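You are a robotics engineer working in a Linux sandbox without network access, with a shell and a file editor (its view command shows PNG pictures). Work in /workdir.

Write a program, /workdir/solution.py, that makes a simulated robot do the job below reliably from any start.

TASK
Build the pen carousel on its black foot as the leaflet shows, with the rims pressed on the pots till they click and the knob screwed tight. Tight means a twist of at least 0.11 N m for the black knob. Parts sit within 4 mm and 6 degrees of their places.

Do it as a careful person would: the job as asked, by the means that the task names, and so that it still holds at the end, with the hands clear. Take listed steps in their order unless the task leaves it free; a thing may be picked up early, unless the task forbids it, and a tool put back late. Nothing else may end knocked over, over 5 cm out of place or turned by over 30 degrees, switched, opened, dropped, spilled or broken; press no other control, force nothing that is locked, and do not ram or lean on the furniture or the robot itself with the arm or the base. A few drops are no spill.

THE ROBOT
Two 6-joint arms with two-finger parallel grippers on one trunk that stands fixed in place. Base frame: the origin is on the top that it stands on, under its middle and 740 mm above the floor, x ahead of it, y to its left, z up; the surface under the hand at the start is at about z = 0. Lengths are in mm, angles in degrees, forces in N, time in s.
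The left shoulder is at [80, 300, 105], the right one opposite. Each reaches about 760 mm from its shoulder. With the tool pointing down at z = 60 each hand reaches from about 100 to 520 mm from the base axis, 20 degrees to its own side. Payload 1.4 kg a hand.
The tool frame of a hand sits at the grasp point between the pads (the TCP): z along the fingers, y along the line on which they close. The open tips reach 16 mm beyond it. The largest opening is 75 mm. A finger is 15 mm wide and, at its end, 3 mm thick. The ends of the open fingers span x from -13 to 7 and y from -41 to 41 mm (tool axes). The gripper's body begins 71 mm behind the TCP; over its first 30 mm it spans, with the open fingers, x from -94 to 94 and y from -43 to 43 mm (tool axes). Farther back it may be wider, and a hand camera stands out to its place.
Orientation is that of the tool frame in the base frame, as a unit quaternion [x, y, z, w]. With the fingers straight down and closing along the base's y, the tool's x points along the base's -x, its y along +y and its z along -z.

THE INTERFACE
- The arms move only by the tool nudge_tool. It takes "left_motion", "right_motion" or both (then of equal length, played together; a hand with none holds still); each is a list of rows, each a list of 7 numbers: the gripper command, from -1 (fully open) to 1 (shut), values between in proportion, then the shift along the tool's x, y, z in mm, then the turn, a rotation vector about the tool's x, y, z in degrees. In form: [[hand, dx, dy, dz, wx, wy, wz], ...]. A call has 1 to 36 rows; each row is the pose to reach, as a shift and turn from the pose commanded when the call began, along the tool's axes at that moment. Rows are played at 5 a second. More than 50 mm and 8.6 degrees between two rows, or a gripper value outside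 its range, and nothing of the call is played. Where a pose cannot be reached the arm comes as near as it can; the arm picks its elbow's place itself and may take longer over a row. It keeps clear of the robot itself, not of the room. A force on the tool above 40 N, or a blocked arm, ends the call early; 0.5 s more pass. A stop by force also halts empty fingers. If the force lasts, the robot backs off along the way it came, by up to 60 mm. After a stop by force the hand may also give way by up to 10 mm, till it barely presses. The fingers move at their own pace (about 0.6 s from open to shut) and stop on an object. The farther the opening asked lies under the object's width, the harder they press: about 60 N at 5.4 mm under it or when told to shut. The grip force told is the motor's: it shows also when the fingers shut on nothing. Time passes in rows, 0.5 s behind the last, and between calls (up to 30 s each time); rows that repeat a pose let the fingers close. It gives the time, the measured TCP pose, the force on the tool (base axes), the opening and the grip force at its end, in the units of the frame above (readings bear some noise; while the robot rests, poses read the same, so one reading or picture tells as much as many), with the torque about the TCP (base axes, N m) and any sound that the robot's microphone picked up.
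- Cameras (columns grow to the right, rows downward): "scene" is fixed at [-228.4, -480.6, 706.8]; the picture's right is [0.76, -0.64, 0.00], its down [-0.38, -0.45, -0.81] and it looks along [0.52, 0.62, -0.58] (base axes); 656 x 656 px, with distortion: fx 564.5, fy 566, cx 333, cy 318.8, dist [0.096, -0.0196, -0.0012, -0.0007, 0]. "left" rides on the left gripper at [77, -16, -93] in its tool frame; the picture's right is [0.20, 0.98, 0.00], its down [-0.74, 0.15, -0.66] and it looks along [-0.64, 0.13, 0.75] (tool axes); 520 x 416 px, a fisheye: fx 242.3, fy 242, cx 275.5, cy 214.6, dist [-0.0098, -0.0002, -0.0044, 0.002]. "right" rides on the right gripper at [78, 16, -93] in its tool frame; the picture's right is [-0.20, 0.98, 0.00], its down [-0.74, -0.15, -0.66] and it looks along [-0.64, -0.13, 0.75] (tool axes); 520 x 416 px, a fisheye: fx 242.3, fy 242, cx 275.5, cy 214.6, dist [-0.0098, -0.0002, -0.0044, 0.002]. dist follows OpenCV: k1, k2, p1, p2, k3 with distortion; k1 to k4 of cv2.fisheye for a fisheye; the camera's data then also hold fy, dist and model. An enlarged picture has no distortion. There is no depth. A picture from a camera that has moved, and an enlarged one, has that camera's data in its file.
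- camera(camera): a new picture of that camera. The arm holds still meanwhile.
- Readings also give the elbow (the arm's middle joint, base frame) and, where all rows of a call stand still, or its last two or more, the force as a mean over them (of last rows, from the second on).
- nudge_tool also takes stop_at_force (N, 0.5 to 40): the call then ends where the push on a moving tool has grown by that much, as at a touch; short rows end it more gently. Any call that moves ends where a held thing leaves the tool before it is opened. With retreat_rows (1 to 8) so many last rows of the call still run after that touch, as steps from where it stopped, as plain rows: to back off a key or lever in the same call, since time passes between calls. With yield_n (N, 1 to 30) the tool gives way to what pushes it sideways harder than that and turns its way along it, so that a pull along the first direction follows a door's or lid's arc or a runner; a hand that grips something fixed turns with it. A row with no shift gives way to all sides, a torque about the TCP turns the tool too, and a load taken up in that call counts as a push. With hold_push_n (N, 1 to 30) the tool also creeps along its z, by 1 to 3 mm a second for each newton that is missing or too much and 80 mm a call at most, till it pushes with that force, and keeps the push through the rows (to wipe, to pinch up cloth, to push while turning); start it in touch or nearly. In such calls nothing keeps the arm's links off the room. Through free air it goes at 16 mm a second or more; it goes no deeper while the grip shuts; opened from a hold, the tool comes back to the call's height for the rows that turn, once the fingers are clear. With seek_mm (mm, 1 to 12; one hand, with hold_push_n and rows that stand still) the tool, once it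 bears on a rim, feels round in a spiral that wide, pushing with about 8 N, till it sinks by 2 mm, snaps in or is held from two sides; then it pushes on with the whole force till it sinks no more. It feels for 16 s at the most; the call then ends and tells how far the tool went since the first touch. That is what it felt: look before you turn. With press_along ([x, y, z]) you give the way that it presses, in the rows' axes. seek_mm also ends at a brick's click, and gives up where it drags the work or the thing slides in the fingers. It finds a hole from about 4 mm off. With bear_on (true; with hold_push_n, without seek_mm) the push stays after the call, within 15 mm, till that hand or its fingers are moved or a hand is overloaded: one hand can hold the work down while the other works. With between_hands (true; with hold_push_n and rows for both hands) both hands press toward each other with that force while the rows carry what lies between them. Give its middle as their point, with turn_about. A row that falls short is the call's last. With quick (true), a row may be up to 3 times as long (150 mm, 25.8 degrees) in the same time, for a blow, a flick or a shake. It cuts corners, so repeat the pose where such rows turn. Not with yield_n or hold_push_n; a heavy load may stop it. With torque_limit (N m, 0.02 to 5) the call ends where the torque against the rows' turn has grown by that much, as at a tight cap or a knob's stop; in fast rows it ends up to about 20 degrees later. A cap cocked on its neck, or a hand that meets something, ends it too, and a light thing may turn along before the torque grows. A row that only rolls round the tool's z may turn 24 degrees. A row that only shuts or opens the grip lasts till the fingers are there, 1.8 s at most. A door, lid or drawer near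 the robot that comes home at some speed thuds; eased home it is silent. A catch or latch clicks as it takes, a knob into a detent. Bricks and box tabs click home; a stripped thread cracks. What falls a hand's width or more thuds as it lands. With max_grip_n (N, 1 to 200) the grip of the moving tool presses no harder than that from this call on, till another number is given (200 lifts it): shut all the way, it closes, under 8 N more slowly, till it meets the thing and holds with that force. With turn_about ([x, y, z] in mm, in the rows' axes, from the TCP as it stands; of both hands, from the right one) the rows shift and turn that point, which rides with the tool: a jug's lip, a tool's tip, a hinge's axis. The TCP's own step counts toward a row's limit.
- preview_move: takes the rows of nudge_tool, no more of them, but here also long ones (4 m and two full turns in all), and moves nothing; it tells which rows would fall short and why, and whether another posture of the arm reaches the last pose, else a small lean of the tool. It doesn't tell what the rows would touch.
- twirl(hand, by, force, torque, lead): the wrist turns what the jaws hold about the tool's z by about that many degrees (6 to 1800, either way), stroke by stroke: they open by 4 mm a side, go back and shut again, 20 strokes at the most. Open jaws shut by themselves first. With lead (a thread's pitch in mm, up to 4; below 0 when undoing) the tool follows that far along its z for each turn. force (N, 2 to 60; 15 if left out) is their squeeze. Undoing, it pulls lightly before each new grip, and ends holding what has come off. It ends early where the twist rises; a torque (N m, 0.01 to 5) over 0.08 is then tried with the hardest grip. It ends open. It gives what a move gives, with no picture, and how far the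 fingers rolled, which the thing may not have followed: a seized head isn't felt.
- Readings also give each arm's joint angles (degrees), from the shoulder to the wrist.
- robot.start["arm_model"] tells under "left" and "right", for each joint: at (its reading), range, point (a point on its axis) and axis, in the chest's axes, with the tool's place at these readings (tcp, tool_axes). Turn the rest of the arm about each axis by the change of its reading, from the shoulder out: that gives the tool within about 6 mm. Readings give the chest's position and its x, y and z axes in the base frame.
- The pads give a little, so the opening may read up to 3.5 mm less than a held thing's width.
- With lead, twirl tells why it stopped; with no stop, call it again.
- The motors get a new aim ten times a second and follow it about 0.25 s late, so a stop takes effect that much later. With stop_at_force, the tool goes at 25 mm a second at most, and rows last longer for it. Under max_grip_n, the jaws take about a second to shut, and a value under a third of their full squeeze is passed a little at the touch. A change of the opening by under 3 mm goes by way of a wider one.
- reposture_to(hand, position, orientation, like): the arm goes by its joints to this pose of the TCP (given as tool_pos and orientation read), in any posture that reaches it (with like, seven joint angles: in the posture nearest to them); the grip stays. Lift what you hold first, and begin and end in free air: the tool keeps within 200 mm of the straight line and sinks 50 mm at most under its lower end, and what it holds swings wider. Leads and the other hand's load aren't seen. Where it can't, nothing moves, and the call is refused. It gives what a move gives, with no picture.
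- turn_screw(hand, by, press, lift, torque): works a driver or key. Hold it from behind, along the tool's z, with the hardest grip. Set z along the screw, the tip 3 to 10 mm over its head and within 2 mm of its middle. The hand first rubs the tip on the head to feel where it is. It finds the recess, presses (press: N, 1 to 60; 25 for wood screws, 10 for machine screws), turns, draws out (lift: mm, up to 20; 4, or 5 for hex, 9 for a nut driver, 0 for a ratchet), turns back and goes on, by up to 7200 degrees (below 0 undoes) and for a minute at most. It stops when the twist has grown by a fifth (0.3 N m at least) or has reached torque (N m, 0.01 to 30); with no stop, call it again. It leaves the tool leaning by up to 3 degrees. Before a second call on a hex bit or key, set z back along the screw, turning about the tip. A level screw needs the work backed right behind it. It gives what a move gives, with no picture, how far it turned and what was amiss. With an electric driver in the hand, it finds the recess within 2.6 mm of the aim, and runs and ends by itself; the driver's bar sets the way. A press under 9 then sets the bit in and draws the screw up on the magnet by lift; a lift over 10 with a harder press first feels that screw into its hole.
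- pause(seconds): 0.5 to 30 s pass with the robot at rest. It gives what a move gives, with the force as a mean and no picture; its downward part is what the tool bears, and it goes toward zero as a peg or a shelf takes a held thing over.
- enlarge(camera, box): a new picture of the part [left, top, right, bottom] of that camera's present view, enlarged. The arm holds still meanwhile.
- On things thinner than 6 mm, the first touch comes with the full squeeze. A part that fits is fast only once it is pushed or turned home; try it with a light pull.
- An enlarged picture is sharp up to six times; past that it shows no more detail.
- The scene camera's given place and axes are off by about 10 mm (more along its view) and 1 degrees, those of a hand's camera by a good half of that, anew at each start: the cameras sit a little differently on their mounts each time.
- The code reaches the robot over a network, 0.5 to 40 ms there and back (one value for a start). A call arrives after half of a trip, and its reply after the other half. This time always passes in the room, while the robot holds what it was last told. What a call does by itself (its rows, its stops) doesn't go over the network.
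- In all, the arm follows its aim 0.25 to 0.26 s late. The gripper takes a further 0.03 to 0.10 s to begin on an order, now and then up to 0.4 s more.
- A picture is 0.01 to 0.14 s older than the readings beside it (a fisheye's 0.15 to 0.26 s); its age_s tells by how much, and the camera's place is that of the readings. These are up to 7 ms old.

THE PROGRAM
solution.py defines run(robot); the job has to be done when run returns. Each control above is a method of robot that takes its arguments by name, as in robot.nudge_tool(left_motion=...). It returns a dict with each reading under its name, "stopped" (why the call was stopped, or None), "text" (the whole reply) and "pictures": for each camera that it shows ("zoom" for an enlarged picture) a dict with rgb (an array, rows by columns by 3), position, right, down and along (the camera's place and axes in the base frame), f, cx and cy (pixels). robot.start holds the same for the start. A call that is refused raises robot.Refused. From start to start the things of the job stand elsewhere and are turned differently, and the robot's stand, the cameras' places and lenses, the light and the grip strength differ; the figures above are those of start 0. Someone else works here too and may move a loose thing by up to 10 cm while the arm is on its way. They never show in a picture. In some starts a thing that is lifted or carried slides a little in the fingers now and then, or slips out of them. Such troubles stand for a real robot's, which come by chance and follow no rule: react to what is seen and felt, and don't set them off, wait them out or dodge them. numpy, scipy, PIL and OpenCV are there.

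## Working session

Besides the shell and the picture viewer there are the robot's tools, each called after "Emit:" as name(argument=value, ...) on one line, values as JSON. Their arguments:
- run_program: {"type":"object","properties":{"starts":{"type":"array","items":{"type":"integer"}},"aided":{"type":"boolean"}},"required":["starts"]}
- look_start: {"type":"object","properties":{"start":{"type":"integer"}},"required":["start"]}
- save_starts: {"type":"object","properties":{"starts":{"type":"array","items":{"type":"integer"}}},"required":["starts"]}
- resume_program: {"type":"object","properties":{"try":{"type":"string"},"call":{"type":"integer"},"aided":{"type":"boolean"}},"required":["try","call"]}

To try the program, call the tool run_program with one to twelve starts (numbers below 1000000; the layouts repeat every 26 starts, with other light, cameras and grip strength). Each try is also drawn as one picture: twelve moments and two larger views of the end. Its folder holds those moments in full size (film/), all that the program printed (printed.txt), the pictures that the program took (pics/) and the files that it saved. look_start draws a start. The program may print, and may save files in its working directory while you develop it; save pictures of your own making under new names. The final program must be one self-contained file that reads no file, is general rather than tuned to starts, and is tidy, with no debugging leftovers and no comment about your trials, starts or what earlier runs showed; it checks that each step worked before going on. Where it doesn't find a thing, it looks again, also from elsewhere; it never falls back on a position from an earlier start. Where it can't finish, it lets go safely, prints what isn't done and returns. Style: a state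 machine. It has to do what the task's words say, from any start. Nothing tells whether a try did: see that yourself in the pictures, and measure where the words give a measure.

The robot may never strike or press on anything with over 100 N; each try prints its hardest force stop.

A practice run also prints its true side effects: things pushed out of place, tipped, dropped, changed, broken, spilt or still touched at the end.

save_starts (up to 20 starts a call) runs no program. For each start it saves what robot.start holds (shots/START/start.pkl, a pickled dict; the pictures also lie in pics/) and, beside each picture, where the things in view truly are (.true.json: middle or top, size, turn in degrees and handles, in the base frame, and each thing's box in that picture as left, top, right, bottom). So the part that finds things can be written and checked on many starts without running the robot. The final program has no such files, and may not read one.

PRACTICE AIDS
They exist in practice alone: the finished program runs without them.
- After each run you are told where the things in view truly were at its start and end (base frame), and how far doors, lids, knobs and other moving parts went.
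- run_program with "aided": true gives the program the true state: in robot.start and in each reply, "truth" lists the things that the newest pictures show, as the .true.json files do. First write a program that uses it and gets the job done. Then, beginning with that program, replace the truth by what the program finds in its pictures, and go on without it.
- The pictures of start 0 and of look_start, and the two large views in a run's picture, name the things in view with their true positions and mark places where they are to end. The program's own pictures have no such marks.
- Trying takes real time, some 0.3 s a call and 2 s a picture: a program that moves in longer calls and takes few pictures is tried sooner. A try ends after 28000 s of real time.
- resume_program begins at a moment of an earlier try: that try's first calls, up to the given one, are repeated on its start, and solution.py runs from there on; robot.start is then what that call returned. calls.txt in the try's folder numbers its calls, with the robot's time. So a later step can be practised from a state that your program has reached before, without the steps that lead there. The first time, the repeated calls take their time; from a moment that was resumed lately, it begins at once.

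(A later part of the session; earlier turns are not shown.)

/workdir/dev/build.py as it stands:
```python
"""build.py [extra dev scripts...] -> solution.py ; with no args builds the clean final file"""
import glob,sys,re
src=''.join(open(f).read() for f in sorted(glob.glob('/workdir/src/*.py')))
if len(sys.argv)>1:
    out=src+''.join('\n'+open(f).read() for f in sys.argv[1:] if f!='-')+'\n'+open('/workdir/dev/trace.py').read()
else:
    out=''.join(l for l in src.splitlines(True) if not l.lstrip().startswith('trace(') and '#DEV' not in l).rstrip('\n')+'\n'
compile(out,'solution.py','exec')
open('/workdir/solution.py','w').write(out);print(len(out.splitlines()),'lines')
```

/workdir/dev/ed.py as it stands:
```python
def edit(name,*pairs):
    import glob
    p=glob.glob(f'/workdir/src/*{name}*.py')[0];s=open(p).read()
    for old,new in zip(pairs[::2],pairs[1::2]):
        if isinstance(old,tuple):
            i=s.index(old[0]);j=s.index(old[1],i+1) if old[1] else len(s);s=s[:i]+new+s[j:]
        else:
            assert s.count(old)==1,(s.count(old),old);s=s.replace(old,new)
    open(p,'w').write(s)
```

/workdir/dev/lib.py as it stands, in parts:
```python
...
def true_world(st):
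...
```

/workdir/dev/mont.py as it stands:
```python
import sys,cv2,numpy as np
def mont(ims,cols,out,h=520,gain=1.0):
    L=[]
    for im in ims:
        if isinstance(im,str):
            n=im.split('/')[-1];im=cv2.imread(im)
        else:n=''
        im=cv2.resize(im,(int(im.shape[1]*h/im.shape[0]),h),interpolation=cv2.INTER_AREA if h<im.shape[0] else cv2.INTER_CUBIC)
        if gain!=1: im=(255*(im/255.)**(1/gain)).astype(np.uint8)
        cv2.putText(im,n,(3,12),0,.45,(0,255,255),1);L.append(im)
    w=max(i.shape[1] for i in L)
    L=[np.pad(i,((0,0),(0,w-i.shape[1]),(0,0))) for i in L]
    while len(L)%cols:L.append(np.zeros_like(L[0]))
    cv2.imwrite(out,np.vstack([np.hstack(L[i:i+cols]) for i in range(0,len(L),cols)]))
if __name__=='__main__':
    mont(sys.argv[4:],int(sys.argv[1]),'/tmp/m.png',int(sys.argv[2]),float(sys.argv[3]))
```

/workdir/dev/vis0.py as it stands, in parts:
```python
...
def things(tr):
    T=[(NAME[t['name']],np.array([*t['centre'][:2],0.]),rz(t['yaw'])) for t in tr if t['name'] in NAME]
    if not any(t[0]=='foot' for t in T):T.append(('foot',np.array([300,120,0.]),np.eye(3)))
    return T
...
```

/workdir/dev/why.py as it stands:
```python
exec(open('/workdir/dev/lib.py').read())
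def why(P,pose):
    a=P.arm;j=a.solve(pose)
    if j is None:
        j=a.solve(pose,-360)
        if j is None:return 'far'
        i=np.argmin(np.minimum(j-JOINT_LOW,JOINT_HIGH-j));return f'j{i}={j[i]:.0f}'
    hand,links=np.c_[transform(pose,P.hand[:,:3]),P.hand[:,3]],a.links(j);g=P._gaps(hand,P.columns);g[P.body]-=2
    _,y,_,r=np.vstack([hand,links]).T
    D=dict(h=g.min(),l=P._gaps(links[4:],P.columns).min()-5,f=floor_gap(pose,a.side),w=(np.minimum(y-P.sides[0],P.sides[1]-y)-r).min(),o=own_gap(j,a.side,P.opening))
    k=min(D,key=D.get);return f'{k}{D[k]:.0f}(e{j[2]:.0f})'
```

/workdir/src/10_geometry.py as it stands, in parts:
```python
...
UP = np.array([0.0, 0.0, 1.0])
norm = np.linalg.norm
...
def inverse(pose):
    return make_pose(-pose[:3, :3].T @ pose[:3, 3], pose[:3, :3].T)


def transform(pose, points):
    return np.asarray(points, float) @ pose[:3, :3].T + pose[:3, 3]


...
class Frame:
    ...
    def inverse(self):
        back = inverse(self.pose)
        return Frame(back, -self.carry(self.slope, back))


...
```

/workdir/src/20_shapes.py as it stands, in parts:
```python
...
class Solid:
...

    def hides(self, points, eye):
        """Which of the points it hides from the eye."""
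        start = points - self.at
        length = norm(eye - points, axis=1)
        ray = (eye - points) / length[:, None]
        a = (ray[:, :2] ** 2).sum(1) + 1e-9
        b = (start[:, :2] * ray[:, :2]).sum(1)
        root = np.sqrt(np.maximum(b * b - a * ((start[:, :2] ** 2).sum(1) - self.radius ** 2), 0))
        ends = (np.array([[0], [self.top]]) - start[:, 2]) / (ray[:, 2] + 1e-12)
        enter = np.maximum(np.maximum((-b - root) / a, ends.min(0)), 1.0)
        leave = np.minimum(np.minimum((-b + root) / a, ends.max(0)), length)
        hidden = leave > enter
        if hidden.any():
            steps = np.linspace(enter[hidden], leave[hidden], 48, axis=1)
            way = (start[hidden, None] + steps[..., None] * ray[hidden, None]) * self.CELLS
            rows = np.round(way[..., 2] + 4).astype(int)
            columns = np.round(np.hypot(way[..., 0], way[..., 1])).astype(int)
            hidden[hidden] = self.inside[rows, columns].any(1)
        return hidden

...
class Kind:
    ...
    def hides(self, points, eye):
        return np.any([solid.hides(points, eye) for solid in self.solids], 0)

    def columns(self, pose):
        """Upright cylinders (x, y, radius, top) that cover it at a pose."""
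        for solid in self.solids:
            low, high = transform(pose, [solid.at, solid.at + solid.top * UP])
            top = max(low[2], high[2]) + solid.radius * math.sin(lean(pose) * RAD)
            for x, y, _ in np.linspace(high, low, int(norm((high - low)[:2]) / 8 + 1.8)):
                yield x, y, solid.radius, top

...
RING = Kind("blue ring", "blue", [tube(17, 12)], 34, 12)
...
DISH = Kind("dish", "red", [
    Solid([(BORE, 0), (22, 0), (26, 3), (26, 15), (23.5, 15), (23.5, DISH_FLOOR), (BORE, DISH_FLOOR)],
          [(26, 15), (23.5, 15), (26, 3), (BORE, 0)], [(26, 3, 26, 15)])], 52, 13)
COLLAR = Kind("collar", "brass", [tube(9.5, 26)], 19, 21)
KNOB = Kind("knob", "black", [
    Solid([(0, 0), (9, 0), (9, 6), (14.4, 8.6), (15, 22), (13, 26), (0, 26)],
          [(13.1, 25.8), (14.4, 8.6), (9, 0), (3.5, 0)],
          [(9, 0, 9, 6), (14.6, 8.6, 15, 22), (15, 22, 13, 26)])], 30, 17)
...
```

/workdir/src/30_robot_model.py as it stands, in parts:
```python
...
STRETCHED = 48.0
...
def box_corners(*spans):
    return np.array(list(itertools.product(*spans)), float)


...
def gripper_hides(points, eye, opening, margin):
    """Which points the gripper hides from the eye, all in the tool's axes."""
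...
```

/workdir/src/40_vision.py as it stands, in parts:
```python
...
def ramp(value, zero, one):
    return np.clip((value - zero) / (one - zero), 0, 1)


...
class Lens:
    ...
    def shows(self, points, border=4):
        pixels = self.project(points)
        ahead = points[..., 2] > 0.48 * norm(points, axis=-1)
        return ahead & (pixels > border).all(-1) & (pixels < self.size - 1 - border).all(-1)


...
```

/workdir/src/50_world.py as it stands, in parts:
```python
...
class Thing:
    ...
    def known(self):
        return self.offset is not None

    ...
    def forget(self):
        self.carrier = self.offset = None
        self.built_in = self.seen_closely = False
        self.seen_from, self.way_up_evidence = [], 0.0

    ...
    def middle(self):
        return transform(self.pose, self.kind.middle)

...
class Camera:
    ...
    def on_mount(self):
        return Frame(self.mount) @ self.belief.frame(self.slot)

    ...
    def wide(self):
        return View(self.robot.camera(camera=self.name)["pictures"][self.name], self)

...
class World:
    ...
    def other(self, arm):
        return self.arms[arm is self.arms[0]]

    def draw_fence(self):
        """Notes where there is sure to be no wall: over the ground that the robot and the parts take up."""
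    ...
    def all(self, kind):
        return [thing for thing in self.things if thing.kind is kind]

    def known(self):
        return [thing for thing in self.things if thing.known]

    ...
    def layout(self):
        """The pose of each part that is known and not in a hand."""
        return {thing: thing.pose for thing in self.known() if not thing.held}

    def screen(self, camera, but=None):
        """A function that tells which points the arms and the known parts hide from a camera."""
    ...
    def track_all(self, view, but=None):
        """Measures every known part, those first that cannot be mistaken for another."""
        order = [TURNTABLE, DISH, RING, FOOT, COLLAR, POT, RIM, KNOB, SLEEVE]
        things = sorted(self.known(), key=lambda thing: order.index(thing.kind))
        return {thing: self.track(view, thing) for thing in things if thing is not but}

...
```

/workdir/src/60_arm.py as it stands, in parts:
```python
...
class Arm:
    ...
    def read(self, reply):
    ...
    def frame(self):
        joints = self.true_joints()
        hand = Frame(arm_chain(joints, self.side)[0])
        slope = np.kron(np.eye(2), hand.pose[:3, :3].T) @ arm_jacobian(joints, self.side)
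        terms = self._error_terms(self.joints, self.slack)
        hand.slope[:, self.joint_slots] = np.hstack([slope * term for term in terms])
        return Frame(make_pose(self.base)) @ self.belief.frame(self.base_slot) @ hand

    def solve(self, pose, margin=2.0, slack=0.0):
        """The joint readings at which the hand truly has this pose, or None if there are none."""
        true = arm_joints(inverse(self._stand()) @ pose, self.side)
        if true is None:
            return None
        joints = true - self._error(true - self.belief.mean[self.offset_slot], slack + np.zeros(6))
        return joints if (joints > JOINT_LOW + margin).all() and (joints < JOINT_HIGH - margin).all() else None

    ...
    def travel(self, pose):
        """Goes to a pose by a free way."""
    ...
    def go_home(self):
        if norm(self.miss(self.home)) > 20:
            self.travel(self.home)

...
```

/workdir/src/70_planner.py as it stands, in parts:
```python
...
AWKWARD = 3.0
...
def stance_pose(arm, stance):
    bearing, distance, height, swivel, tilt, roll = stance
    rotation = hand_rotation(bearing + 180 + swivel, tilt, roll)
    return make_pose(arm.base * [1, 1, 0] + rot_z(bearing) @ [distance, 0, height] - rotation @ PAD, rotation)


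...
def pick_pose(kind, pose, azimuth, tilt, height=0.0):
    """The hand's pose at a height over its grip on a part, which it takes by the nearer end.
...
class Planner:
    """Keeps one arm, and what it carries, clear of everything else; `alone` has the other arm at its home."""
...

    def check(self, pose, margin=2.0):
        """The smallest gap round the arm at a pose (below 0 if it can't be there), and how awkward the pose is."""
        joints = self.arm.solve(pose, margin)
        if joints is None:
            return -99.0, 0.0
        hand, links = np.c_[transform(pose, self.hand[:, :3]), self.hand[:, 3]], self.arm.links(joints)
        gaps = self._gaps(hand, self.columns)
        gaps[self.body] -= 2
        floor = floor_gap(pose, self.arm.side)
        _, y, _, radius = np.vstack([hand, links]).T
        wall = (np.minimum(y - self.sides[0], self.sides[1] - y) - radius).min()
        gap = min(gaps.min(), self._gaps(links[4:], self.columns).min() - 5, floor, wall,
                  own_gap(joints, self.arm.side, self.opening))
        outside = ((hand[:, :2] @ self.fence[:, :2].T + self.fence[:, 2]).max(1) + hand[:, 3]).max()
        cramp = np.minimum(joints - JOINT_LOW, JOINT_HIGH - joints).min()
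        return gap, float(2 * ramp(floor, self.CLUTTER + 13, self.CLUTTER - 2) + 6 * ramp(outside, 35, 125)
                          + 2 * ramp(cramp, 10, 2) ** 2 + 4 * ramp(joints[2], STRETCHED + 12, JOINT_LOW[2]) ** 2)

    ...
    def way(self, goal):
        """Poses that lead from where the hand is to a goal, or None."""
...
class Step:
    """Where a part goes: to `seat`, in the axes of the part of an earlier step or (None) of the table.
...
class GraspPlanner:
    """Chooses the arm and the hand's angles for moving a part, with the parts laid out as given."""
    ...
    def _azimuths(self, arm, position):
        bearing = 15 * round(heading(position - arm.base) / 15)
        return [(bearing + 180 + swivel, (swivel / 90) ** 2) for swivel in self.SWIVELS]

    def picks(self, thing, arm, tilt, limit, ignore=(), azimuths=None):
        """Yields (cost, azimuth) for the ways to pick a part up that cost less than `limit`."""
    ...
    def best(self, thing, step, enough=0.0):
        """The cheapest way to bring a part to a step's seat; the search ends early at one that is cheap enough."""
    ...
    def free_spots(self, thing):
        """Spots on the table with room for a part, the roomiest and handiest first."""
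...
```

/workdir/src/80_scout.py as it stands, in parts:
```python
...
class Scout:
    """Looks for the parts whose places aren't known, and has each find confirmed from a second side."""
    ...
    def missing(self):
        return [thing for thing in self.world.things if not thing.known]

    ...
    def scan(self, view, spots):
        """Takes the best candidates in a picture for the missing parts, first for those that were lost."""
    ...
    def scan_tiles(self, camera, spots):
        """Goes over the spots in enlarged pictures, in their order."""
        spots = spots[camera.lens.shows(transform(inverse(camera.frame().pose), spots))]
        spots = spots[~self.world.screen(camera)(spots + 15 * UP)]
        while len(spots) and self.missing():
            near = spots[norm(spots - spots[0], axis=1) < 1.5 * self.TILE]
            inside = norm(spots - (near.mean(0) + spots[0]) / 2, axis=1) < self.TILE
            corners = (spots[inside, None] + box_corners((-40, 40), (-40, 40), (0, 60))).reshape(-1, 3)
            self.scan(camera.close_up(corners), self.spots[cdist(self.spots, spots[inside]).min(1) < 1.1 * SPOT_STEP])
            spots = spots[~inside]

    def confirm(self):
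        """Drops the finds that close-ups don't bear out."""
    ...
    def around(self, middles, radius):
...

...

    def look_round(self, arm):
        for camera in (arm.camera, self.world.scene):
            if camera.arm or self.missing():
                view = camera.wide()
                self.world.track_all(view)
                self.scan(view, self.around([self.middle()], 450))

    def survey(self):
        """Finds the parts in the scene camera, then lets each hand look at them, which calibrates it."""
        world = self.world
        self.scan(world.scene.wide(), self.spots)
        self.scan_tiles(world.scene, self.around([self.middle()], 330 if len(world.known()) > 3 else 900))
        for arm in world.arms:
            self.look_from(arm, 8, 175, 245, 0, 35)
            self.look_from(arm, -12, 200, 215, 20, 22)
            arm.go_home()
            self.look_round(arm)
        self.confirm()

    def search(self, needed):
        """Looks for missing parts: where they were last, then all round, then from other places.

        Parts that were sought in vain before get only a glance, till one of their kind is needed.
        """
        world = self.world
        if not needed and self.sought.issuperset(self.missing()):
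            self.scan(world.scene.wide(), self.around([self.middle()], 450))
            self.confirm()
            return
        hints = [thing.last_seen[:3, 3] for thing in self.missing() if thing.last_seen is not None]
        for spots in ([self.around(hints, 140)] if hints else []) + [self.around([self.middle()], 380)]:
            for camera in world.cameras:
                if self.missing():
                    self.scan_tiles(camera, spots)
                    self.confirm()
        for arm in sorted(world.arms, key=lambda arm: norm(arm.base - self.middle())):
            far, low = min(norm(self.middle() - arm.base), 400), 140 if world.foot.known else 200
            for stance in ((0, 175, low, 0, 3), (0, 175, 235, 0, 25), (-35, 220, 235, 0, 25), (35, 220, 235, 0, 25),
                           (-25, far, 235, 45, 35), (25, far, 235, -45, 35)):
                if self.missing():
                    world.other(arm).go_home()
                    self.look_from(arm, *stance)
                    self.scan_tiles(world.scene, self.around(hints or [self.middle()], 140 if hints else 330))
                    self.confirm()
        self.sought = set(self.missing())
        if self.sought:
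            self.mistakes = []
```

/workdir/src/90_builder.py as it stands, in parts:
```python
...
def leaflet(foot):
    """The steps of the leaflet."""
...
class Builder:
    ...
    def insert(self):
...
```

```bash
cd /workdir && cat /tmp/a.txt /tmp/b.txt
```

```text
10 [509. 297.] [-425.  541.]
    ASIDE-dish:l30/0.1/1.8 ASIDE-eeve:l45/0.5/1.1(11s) ASIDE-llar:l51/4.2/7.6(11s) ring:l25/0.4/3.2 able:l40/0.0/1.6 pot:l25/0.0/1.8 pot:l45/0.0/1.3 pot:l30/0.0/0.3 rim:l30/0.3/1.6 rim:l30/0.0/1.4 rim:l25/1.4/2.0 eeve:l53/0.0/3.6 dish:l25/0.1/1.4 llar:l30/0.0/0.8 knob:l35~50/0.0/1.4 59s
13 [300. 120.] [-425.  425.]
    ring:r35/0.2/2.3 able:l30/0.0/1.5 pot:l20/0.0/0.4 pot:l25/0.0/0.2 pot:r35/0.1/0.5 rim:l10/0.0/0.3 rim:l25/0.1/0.6 rim:r15/0.0/0.6 eeve:r53/0.0/3.6 dish:l30/0.7/1.9 llar:r40/0.9/1.9 knob:r40~40/0.4/3.0 42s
14 [300. 120.] [-425.  425.]
    ASIDE-llar:l30/0.0/0.3 ring:l35/0.1/2.1 able:l35/0.0/1.5 pot:l20/0.0/0.5 pot:l35/0.9/1.2 pot:r30/0.0/0.3 rim:l15/0.0/0.3 rim:l25/0.0/0.5 rim:r20/0.6/1.1 eeve:r53/0.0/3.5 dish:l35/0.6/1.9 llar:l30/0.0/0.7 knob:l30~50/0.0/1.0 44s
16 [300. 120.] [-425.  425.]
    ring:l30/1.1/3.1 ASIDE-pot:l30/0.0/0.3 able:l35/0.0/1.5 pot:r30/0.0/0.3 pot:l15/0.0/0.6 pot:l25/0.0/0.2 rim:r20/0.1/0.6 rim:l10/0.2/0.4 rim:l30/0.2/1.0 eeve:l40/0.2/3.8 dish:l30/0.7/1.9 llar:l30/0.5/1.1 knob:l30~50/0.0/1.0 47s
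0 [300. 220.] [-425.  518.]
    ring:l35/0.1/2.1 able:l35/0.1/1.5 pot:l20/0.0/0.4 pot:l30/0.0/0.2 pot:r35/0.0/0.4 rim:l10/0.0/0.2 rim:l10/0.0/0.3 rim:l30/0.1/1.3 eeve:l53/0.0/3.5 dish:l15/0.1/1.4 llar:l40/0.5/1.4 knob:l30~50/2.5/3.5 52s
1 [300. 120.] [-425.  425.]
    ring:l35/0.0/2.0 able:l35/0.2/1.9 pot:r30/0.0/0.3 pot:l20/0.1/0.5 pot:l35/0.0/0.3 rim:r20/0.0/0.4 rim:l30/0.0/1.0 rim:r35/0.3/2.8 eeve:r53/0.1/3.8 dish:l35/0.4/1.8 llar:l20/0.0/0.8 knob:l30~50/0.0/1.0 50s
2 [300. 120.] [-425.  425.]
    ASIDE-ring:l-12/0.3/3.1(15s) ASIDE-dish:l30/0.2/0.7 ring:l30/0.1/2.1 able:l35/0.0/1.5 pot:l10/0.3/1.0 pot:l35/0.0/0.3 pot:r35/0.2/0.5 rim:l10/0.0/0.2 rim:l30/1.0/1.8 rim:l15/0.1/0.6 eeve:r53/0.0/3.8 dish:l25/0.0/1.2 llar:r35/0.4/1.3 knob:l35~50/0.4/1.5 68s
3 [300. 220.] [-425.  518.]
    ring:l30/0.1/2.1 ASIDE-pot:l30/0.0/0.2 able:l35/0.0/1.4 pot:r35/0.0/0.4 pot:l20/0.5/0.9 pot:l40/0.2/0.7 rim:l10/0.0/0.3 rim:l10/0.0/0.2 rim:l15/0.1/0.3 eeve:l53/0.0/3.5 dish:l35/0.5/1.9 llar:l40/1.0/1.8 knob:l20~50/0.6/2.2 40s
4 [509. 297.] [-425.  565.]
    ring:l30/0.0/2.1 ASIDE-pot:l30/0.0/0.3 ASIDE-eeve:l30/0.2/0.4 able:l40/0.2/1.8 pot:l30/0.0/0.3 pot:l25/0.0/1.7 pot:l30/0.0/0.6 rim:l15/0.9/1.6 rim:l30/0.1/1.3 rim:l25/0.0/0.9 eeve:l53/0.0/3.7 dish:l35/1.8/3.3 llar:l30/0.0/0.8 knob:l35~50/0.0/1.4 32s
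5 [300. 120.] [-425.  425.]
    ASIDE-dish:l30/0.0/0.5 ring:l20/0.2/2.4 able:l35/0.2/1.9 pot:r30/0.0/0.3 pot:l20/1.5/1.9 pot:l35/0.2/0.5 rim:r25/0.2/0.9 rim:l20/0.0/0.4 rim:r35/0.3/3.0(33s) eeve:r53/0.0/3.8 dish:l25/0.0/1.2 llar:r40/0.0/1.0 knob:l30~50/0.0/1.1 71s
```

```bash
cd /workdir && python3 - <<'E'
import sys;sys.path.insert(0,'dev')
from ed import edit
edit('planner','self.columns).min() - 5, floor, wall,','self.columns).min() - 5, 2 * floor, wall,',
'+ 4 * ramp(joints[2], STRETCHED + 12,','+ 6 * ramp(joints[2], STRETCHED + 10,')
edit('scout',
'''        """Goes over the spots in enlarged pictures, in their order."""
        spots = spots[camera.lens.shows(transform(inverse(camera.frame().pose), spots))]
        spots = spots[~self.world.screen(camera)(spots + 15 * UP)]
''','''        """Goes over the spots in enlarged pictures, in their order. Gives those that are hidden."""
        spots = spots[camera.lens.shows(transform(inverse(camera.frame().pose), spots))]
        hidden = self.world.screen(camera)(spots + 15 * UP)
        spots, skipped = spots[~hidden], spots[hidden]
''',
'''            spots = spots[~inside]
''','''            spots = spots[~inside]
        return skipped
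''',
'''    def look_round(self, arm):
        for camera in (arm.camera, self.world.scene):
            if camera.arm or self.missing():
                view = camera.wide()
                self.world.track_all(view)
                self.scan(view, self.around([self.middle()], 450))
''','''    def look_round(self, arm):
        for camera in (arm.camera, self.world.scene):
            if camera.arm or self.missing():
                view = camera.wide()
                self.world.track_all(view)
                self.scan(view, self.around([self.middle()], 450))

    def lookouts(self, points):
        """Yields (arm, pose, which of these points on the table its camera would show) for free poses all round."""
        world = self.world
        low = 140 if world.foot.known else 200
        for arm in world.arms:
            planner = Planner(world, arm, arm.opening, world.layout(), alone=True)
            for bearing, distance, (height, tilt), swivel in itertools.product(
                    range(-75, 76, 25), (160, 250, 360, 480), ((low, 0), (235, 30)), (-50, 0, 50)):
                pose = stance_pose(arm, [bearing, distance, height, swivel, tilt, 0])
                gap, awkward = planner.check(pose)
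                if gap > 15 and awkward < 3:
                    camera, back = pose @ arm.camera.on_mount().pose, inverse(pose)
                    eye = camera[:3, 3]
                    shown = arm.camera.lens.shows(transform(inverse(camera), points), 25) & (norm(points - eye, axis=1) < 420)
                    shown &= ~gripper_hides(transform(back, points), transform(back, eye), arm.opening, 5)
                    yield arm, pose, shown & ~planner.hides(points, eye)

    def tour(self, hints):
        """Yields an arm and a pose for each further look, so as to see most of the likely places not seen yet."""
        world = self.world
        points = (self.spots[:, None] + box_corners((-12, 12), (-12, 12), (10,))).reshape(-1, 3)
        gaps = cdist(points, hints or [thing.position for thing in world.known()] or [self.middle()]).min(1)
        points, chances = points[gaps < 300], np.exp(-gaps[gaps < 300] / 70)
        chances[~world.screen(world.scene)(points)] *= 0.15
        lookouts = list(self.lookouts(points))
        while lookouts:
            lookouts.sort(key=lambda lookout: chances @ lookout[2])
            arm, pose, shown = lookouts.pop()
            world.other(arm).go_home()
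            if Planner(world, arm, arm.opening, world.layout()).way(pose):
                chances[shown] *= 0.15
                yield arm, pose
''',
('''        for spots in ([self.around(hints, 140)] if hints''','''        self.sought = set(self.missing())'''),
'''        hidden = {}
        for spots in ([self.around(hints, 140)] if hints else []) + [self.around([self.middle()], 380)]:
            for camera in world.cameras:
                if self.missing():
                    hidden[camera] = self.scan_tiles(camera, spots)
                    self.confirm()
        for arm, pose in itertools.islice(self.tour(hints), 10 * bool(self.missing())):
            arm.travel(pose)
            self.look_round(arm)
            hidden[world.scene] = self.scan_tiles(world.scene, hidden[world.scene])
            self.confirm()
            if not self.missing():
                break
''')
edit('planner','''    def check(self, pose, margin=2.0):''','''    def hides(self, points, eye):
        """Which points the parts and the robot's fixed bodies hide from the eye."""
        ray, start = eye - points, points[:, None, :2] - self.columns[:, :2]
        nearest = -(start * ray[:, None, :2]).sum(2) / ((ray[:, :2] ** 2).sum(1, keepdims=True) + 1e-9)
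        share = np.clip(nearest, 0, (self.columns[:, 3] - points[:, 2:]) / ray[:, 2:])
        return ((norm(start + share[..., None] * ray[:, None, :2], axis=2) < self.columns[:, 2]) & (share >= 0)).any(1)

    def check(self, pose, margin=2.0):''')
E
cat > dev/tour0.py <<'E'
exec(open('/workdir/dev/lib.py').read())
trace=lambda *a:0
for st in map(int,sys.argv[1:]):
  out=[]
  for i in range(1,13):
    w=true_world(st);t=w.things[i]
    if t.kind not in(COLLAR,KNOB,RING,DISH):continue
    p=t.middle;t.forget();w.posts=[];w.sides=np.array([-425.,425]);w.draw_fence()
    for a in w.arms:a.joints=a.solve(a.home)
    S=Scout(w);t0=time.time();seen=[];sc=w.screen(w.scene)(p[None])[0]
    for k,(a,pose) in enumerate(itertools.islice(S.tour([]),10)):
        a.joints=a.solve(pose)
        for b in w.arms:b.go_home=(lambda b=b:setattr(b,'joints',b.solve(b.home)))
        c=a.camera.frame().pose;q=transform(inverse(c),p)
        if a.camera.lens.shows(q,15) and not w.screen(a.camera)(p[None])[0]:seen.append(f'{k}{a.name[0]}{norm(q):.0f}')
    print(st,t.kind.name,'hidden' if sc else '',seen,f'{time.time()-t0:.0f}s')
E
python3 dev/tour0.py 15 22; cat /tmp/b.txt
```

```text
15 blue ring  ['2l306', '3l281', '4l390', '6l389', '7l318'] 2s
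15 dish  ['1l354', '3l379', '4l271', '5l464', '6r544', '8l316'] 2s
15 collar hidden ['1l231', '3l304', '9l239'] 2s
15 knob  ['1l278', '3l239', '4l232', '6l231', '8l358', '9l256'] 2s
22 blue ring  ['2l290', '4l301', '6r579', '8l332'] 2s
22 dish  ['1r434', '4r471', '6r429', '9l353'] 2s
22 collar  ['0l367', '4l282', '6r625', '9l319'] 1s
22 knob  ['0l250', '2l268', '3r473'] 1s
22 [300. 220.] [-425.  533.]
    ring:l35/0.1/2.1(14s) able:l35/0.1/1.6(14s) pot:l20/0.0/0.4(12s) pot:l35/0.2/0.8(13s) pot:l40/0.0/0.5(15s) rim:l10/0.0/0.2(14s) rim:l10/0.0/0.4(14s) rim:l10/0.0/0.4(13s) eeve:l53/0.5/4.2(12s) dish:l25/0.0/1.2(12s) llar:l40/0.4/1.2(12s) knob:r53~25/4.2/11.6(16s) 160s
17 [300. 120.] [-425.  425.]
    ring:r35/0.8/2.9 ASIDE-pot:l30/0.0/0.3 ASIDE-eeve:l30/0.4/0.7 able:l35/0.0/1.5 pot:l20/0.0/0.5 pot:l30/0.0/0.2 pot:r40/0.1/0.6 rim:l15/0.0/0.3 rim:l35/0.1/1.3 rim:r15/0.0/0.6 eeve:l30/0.0/3.5 dish:l30/0.7/1.9 llar:r35/0.0/0.9 knob:l30~50/0.2/1.3 51s
18 [300. 120.] [-425.  425.]
    ring:l30/0.5/2.5 ASIDE-pot:l30/0.3/0.6 able:l35/0.0/1.5(9s) pot:l20/0.0/0.4 pot:l30/0.0/0.2 pot:r35/0.1/0.5 rim:l10/0.0/0.2 rim:l25/0.0/0.5 rim:r20/0.7/1.1 eeve:l53/2.4/6.0 dish:l35/0.6/1.9 llar:l40/0.3/1.2 knob:l30~50/1.3/2.3 59s
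19 [300. 120.] [-425.  425.]
    ring:l35/1.8/3.8 able:l35/0.1/1.5 pot:l20/0.0/0.4 pot:l45/0.7/1.5 pot:r30/0.0/0.3 rim:l10/1.5/1.8 rim:l15/0.0/0.2 rim:r20/1.0/1.4 eeve:l53/0.0/3.5 dish:l25/0.0/1.2 llar:l40/2.6/3.5 knob:l30~50/0.1/1.2 52s
20 [509. 297.] [-425.  597.]
    ring:l35/0.0/2.1 ASIDE-eeve:l30/0.0/0.3 able:l40/0.1/1.7 pot:l25/0.0/1.6 pot:l40/0.1/1.0 pot:l25/0.0/0.3 rim:l30/0.0/1.2 rim:l25/0.0/1.1 rim:l15/0.0/0.3 eeve:l35/0.0/3.7 dish:l35/2.9/4.4 llar:l40/0.7/1.7 knob:l35~50/0.0/1.4 35s
6 [300. 120.] [-425.  425.]
    ASIDE-ring:r35/4.2/4.6 ASIDE-dish:l30/0.0/0.4 ring:r35/0.0/2.2 able:l35/0.0/1.5 pot:l20/0.0/0.5 pot:l25/0.0/0.2 pot:r35/0.1/0.4 rim:l20/0.0/0.4 rim:l30/0.0/0.8 rim:r35/0.3/1.6 eeve:r57/0.6/4.3 dish:l35/0.9/2.3 llar:l30/0.2/0.8 knob:l30~50/0.0/1.0 47s
7 [300. 120.] [-425.  425.]
    ASIDE-ring:l35/3.2/4.2 ring:l30/0.7/2.7 able:l25/0.0/1.5 pot:l15/0.0/0.5 pot:l30/0.0/0.2 pot:r40/0.0/0.5 rim:l10/0.7/0.9 rim:l15/0.1/0.3 rim:r20/0.1/0.6 eeve:l53/0.3/3.9 dish:r35/0.4/1.9 llar:l40/0.3/1.2 knob:l30~50/0.0/1.0 39s
8 [300. 120.] [-425.  425.]
    ASIDE-ring:l-12/3.4/6.2(8s) ASIDE-dish:l30/0.0/0.3 ring:l30/0.0/2.1 able:l35/0.0/1.5(32s) pot:r30/0.0/0.3 pot:l40/0.0/0.9 pot:r40/0.1/0.8 rim:l10/0.2/0.4 rim:l10/0.0/0.3 rim:l25/0.0/0.5 eeve:r53/0.0/3.9 dish:l25/0.0/1.2 llar:l20/0.1/0.9 knob:l35~50/0.3/1.4 84s
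9 [300. 120.] [-425.  425.]
    ring:l30/0.6/2.7 ASIDE-pot:l30/0.0/0.2 able:l30/0.2/2.0 pot:r35/0.1/0.4 pot:l20/0.0/0.4 pot:l25/0.0/0.2 rim:r20/0.1/0.6 rim:l20/0.0/0.4 rim:l10/0.0/0.2 eeve:l30/0.1/3.7 dish:r35/0.1/1.6 llar:l40/0.3/1.2 knob:l30~50/0.0/1.1 42s
11 [300. 220.] [-425.  513.]
    ASIDE-dish:l30/0.0/0.3 ring:l35/0.5/2.5 able:l35/0.0/1.4 pot:l20/0.0/0.3 pot:l30/0.0/0.3 pot:l35/0.0/0.5 rim:l10/0.0/0.2 rim:l10/0.0/0.3 rim:l30/0.1/1.2 eeve:l53/0.0/3.8 dish:l30/0.1/1.3 llar:r53/2.9/4.7 knob:l30~50/0.0/1.0 47s
12 [509. 297.] [-425.  609.]
    ring:l35/0.1/2.2 able:l45/0.3/2.0 pot:l40/0.0/0.9 ASIDE-dish:l30/2.4/2.6 pot:l25/0.0/1.7 pot:l40/0.1/0.6 rim:l25/0.0/1.4 rim:l30/0.0/1.2 rim:l15/0.0/0.3 eeve:l35/0.0/3.7 dish:l25/0.0/1.3 llar:l30/0.0/0.8 knob:l35~50/0.0/1.4 36s
```

```bash
cd /workdir && python3 - <<'E'
exec(open('/workdir/dev/why.py').read())
trace=lambda *a:0
w=true_world(22);K=KNOB;t=w.all(K)[0];steps=leaflet(w.foot);w.foot.built_in=True
for a in w.arms:a.joints=a.solve(a.home)
G=GraspPlanner(w,w.layout())
for a in w.arms:
    P=Planner(w,a,K.opening,w.layout(),(t,),alone=True)
    for tilt in (-40,-25,-12,0,10,25,35,45,48,53):
        az=[z for z,_ in G._azimuths(a,t.position)]
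        print(a.name,tilt,[(z,why(P,pick_pose(K,t.pose,z,tilt,0)).split('(')[0]) for z in sorted(az)[::2]],[(round(float(c),1),z) for c,z in G.picks(t,a,tilt,99)])
for s in G.free_spots(t):
    g=G.best(t,Step(K,None,s,0),enough=1);print(s,round(g.cost,1),round(g.pick_cost,1),g.tilt)
E
```

```text
left -40 [(30, 'o-22'), (60, 'h-28'), (90, 'o-16'), (120, 'l-21'), (150, 'h-12'), (180, 'h-12'), (210, 'f0'), (240, 'h-4'), (270, 'o-21')] []
left -25 [(30, 'o-27'), (60, 'h-24'), (90, 'o-13'), (120, 'o-30'), (150, 'o-26'), (180, 'l-25'), (210, 'o13'), (240, 'o-10'), (270, 'o-26')] [(7.7, 195), (6.9, 210)]
left -12 [(30, 'o-33'), (60, 'o-19'), (90, 'o-9'), (120, 'o-43'), (150, 'o-45'), (180, 'l-15'), (210, 'o-3'), (240, 'o-19'), (270, 'o-33')] [(7.5, 195)]
left 0 [(30, 'o-36'), (60, 'o-23'), (90, 'o-16'), (120, 'o-39'), (150, 'o-52'), (180, 'h-7'), (210, 'o-16'), (240, 'o-23'), (270, 'o-36')] []
left 10 [(30, 'o-35'), (60, 'o-25'), (90, 'o-26'), (120, 'o-34'), (150, 'o-50'), (180, 'o-15'), (210, 'o-26'), (240, 'o-25'), (270, 'o-35')] []
left 25 [(30, 'j5=-139'), (60, 'o-23'), (90, 'o-34'), (120, 'o-32'), (150, 'o-52'), (180, 'o-32'), (210, 'o-34'), (240, 'o-23'), (270, 'j5=139')] []
left 35 [(30, 'j5=-150'), (60, 'j5=-132'), (90, 'o-32'), (120, 'o-33'), (150, 'o-56'), (180, 'o-33'), (210, 'o-32'), (240, 'j5=132'), (270, 'j5=150')] []
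left 45 [(30, 'j5=-158'), (60, 'j5=-146'), (90, 'j5=-132'), (120, 'j5=-117'), (150, 'j5=-180'), (180, 'j5=117'), (210, 'j5=132'), (240, 'j5=146'), (270, 'j5=158')] []
left 48 [(30, 'j5=-160'), (60, 'j5=-149'), (90, 'j5=-138'), (120, 'j5=-129'), (150, 'j5=-180'), (180, 'j5=129'), (210, 'j5=138'), (240, 'j5=149'), (270, 'j5=160')] []
left 53 [(30, 'j5=-164'), (60, 'j5=-155'), (90, 'j5=-147'), (120, 'j5=-145'), (150, 'j5=-180'), (180, 'j5=145'), (210, 'j5=147'), (240, 'j5=155'), (270, 'j5=164')] []
right -40 [(135, 'j5=119'), (165, 'far'), (195, 'far'), (225, 'far'), (255, 'far'), (285, 'far'), (315, 'far'), (345, 'far'), (375, 'l-55')] []
right -25 [(135, 'j5=119'), (165, 'far'), (195, 'far'), (225, 'far'), (255, 'far'), (285, 'far'), (315, 'far'), (345, 'far'), (375, 'j2=19')] []
right -12 [(135, 'j5=121'), (165, 'far'), (195, 'far'), (225, 'far'), (255, 'far'), (285, 'far'), (315, 'far'), (345, 'far'), (375, 'far')] []
right 0 [(135, 'far'), (165, 'far'), (195, 'far'), (225, 'far'), (255, 'far'), (285, 'far'), (315, 'far'), (345, 'far'), (375, 'far')] []
right 10 [(135, 'far'), (165, 'far'), (195, 'far'), (225, 'far'), (255, 'far'), (285, 'far'), (315, 'far'), (345, 'far'), (375, 'far')] []
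right 25 [(135, 'far'), (165, 'far'), (195, 'far'), (225, 'j2=27'), (255, 'h-22'), (285, 'h-33'), (315, 'far'), (345, 'far'), (375, 'far')] []
right 35 [(135, 'far'), (165, 'far'), (195, 'far'), (225, 'h-8'), (255, 'h-22'), (285, 'h-16'), (315, 'h-19'), (345, 'far'), (375, 'far')] []
right 45 [(135, 'far'), (165, 'far'), (195, 'j2=27'), (225, 'o-10'), (255, 'h-22'), (285, 'h-2'), (315, 'h-14'), (345, 'far'), (375, 'far')] [(5.9, 300)]
right 48 [(135, 'far'), (165, 'far'), (195, 'l-67'), (225, 'o-10'), (255, 'h-22'), (285, 'o2'), (315, 'h-13'), (345, 'far'), (375, 'far')] [(6.2, 285), (6.0, 300)]
right 53 [(135, 'far'), (165, 'far'), (195, 'l-61'), (225, 'l-12'), (255, 'h-22'), (285, 'o3'), (315, 'h-11'), (345, 'far'), (375, 'far')] [(5.5, 285), (6.4, 300)]
[275.  -5.   0.] 8.3 5.9 45
[375. 370.   0.] 10.7 7.5 -12
[450. 170.   0.] 10.8 5.9 45
[200.  70.   0.] 8.4 5.9 45
[150.  95.   0.] 8.3 5.9 45
[400. 320.   0.] 10.9 7.5 -12
[325.  20.   0.] 8.8 5.9 45
[450. 220.   0.] 10.8 7.5 -12
[325. 370.   0.] 10.3 7.5 -12
[325. -30.   0.] 8.3 5.9 45
[150. 145.   0.] 10.5 5.9 45
[350. 420.   0.] 10.8 7.5 -12
[150.  45.   0.] 8.4 5.9 45
[475.  20.   0.] 8.9 5.9 45
[450. -30.   0.] 8.5 5.9 45
```

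```bash
cd /workdir && python3 - <<'E'
import sys;sys.path.insert(0,'dev')
from ed import edit
edit('planner','aside.pick_cost < grasp.pick_cost + 0.2)','aside.pick_cost < grasp.pick_cost + 0.2 or aside.cost < grasp.cost - AWKWARD)')
E
(python3 dev/plan0.py 22 2>&1 | cut -c1-700 & python3 dev/plan0.py 10 21 2>&1 | cut -c1-700; wait); python3 dev/build.py -
```

```text
10 [509. 297.] [-425.  541.]
    ASIDE-dish:l30/0.1/1.8 ASIDE-eeve:l45/0.5/1.2(13s) ASIDE-llar:l53/3.6/6.8(13s) ring:l25/0.4/3.4 able:l40/0.0/1.6 pot:l25/0.0/1.8 pot:l45/0.0/1.3 pot:l30/0.0/0.3 rim:l30/0.3/1.6 rim:l30/0.0/1.4 rim:l25/1.4/2.0 eeve:l53/0.0/3.6 dish:l25/0.1/1.5 llar:l30/0.0/0.8 knob:l35~50/0.0/1.4 64s
21 [509. 297.] [-425.  609.]
    ASIDE-ring:l10/0.4/1.2 ASIDE-dish:l51/3.2/7.0(9s) ring:l30/0.0/2.1 able:l35/0.0/1.6 pot:l35/0.0/0.4 pot:l25/0.0/2.4 pot:l35/0.0/0.5 rim:l20/0.0/0.6 rim:l30/0.2/1.4 rim:l25/0.1/0.9 eeve:l53/0.4/4.4 dish:l25/0.0/1.3 llar:l40/0.3/1.2 knob:l35~50/0.0/1.4 48s
22 [300. 220.] [-425.  533.]
    ring:l35/0.1/2.1(16s) able:l35/0.1/1.6(16s) pot:l20/0.0/0.4(13s) pot:l35/0.2/0.8(12s) pot:l40/0.0/0.4(16s) rim:l10/0.0/0.2(15s) rim:l10/0.0/0.4(15s) rim:l10/0.0/0.4(15s) eeve:l53/0.5/4.2(12s) ASIDE-knob:r45/4.6/7.0(13s) dish:l25/0.0/1.2 llar:l40/0.4/1.2 knob:l30~50/0.0/1.0 152s
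2602 lines
```

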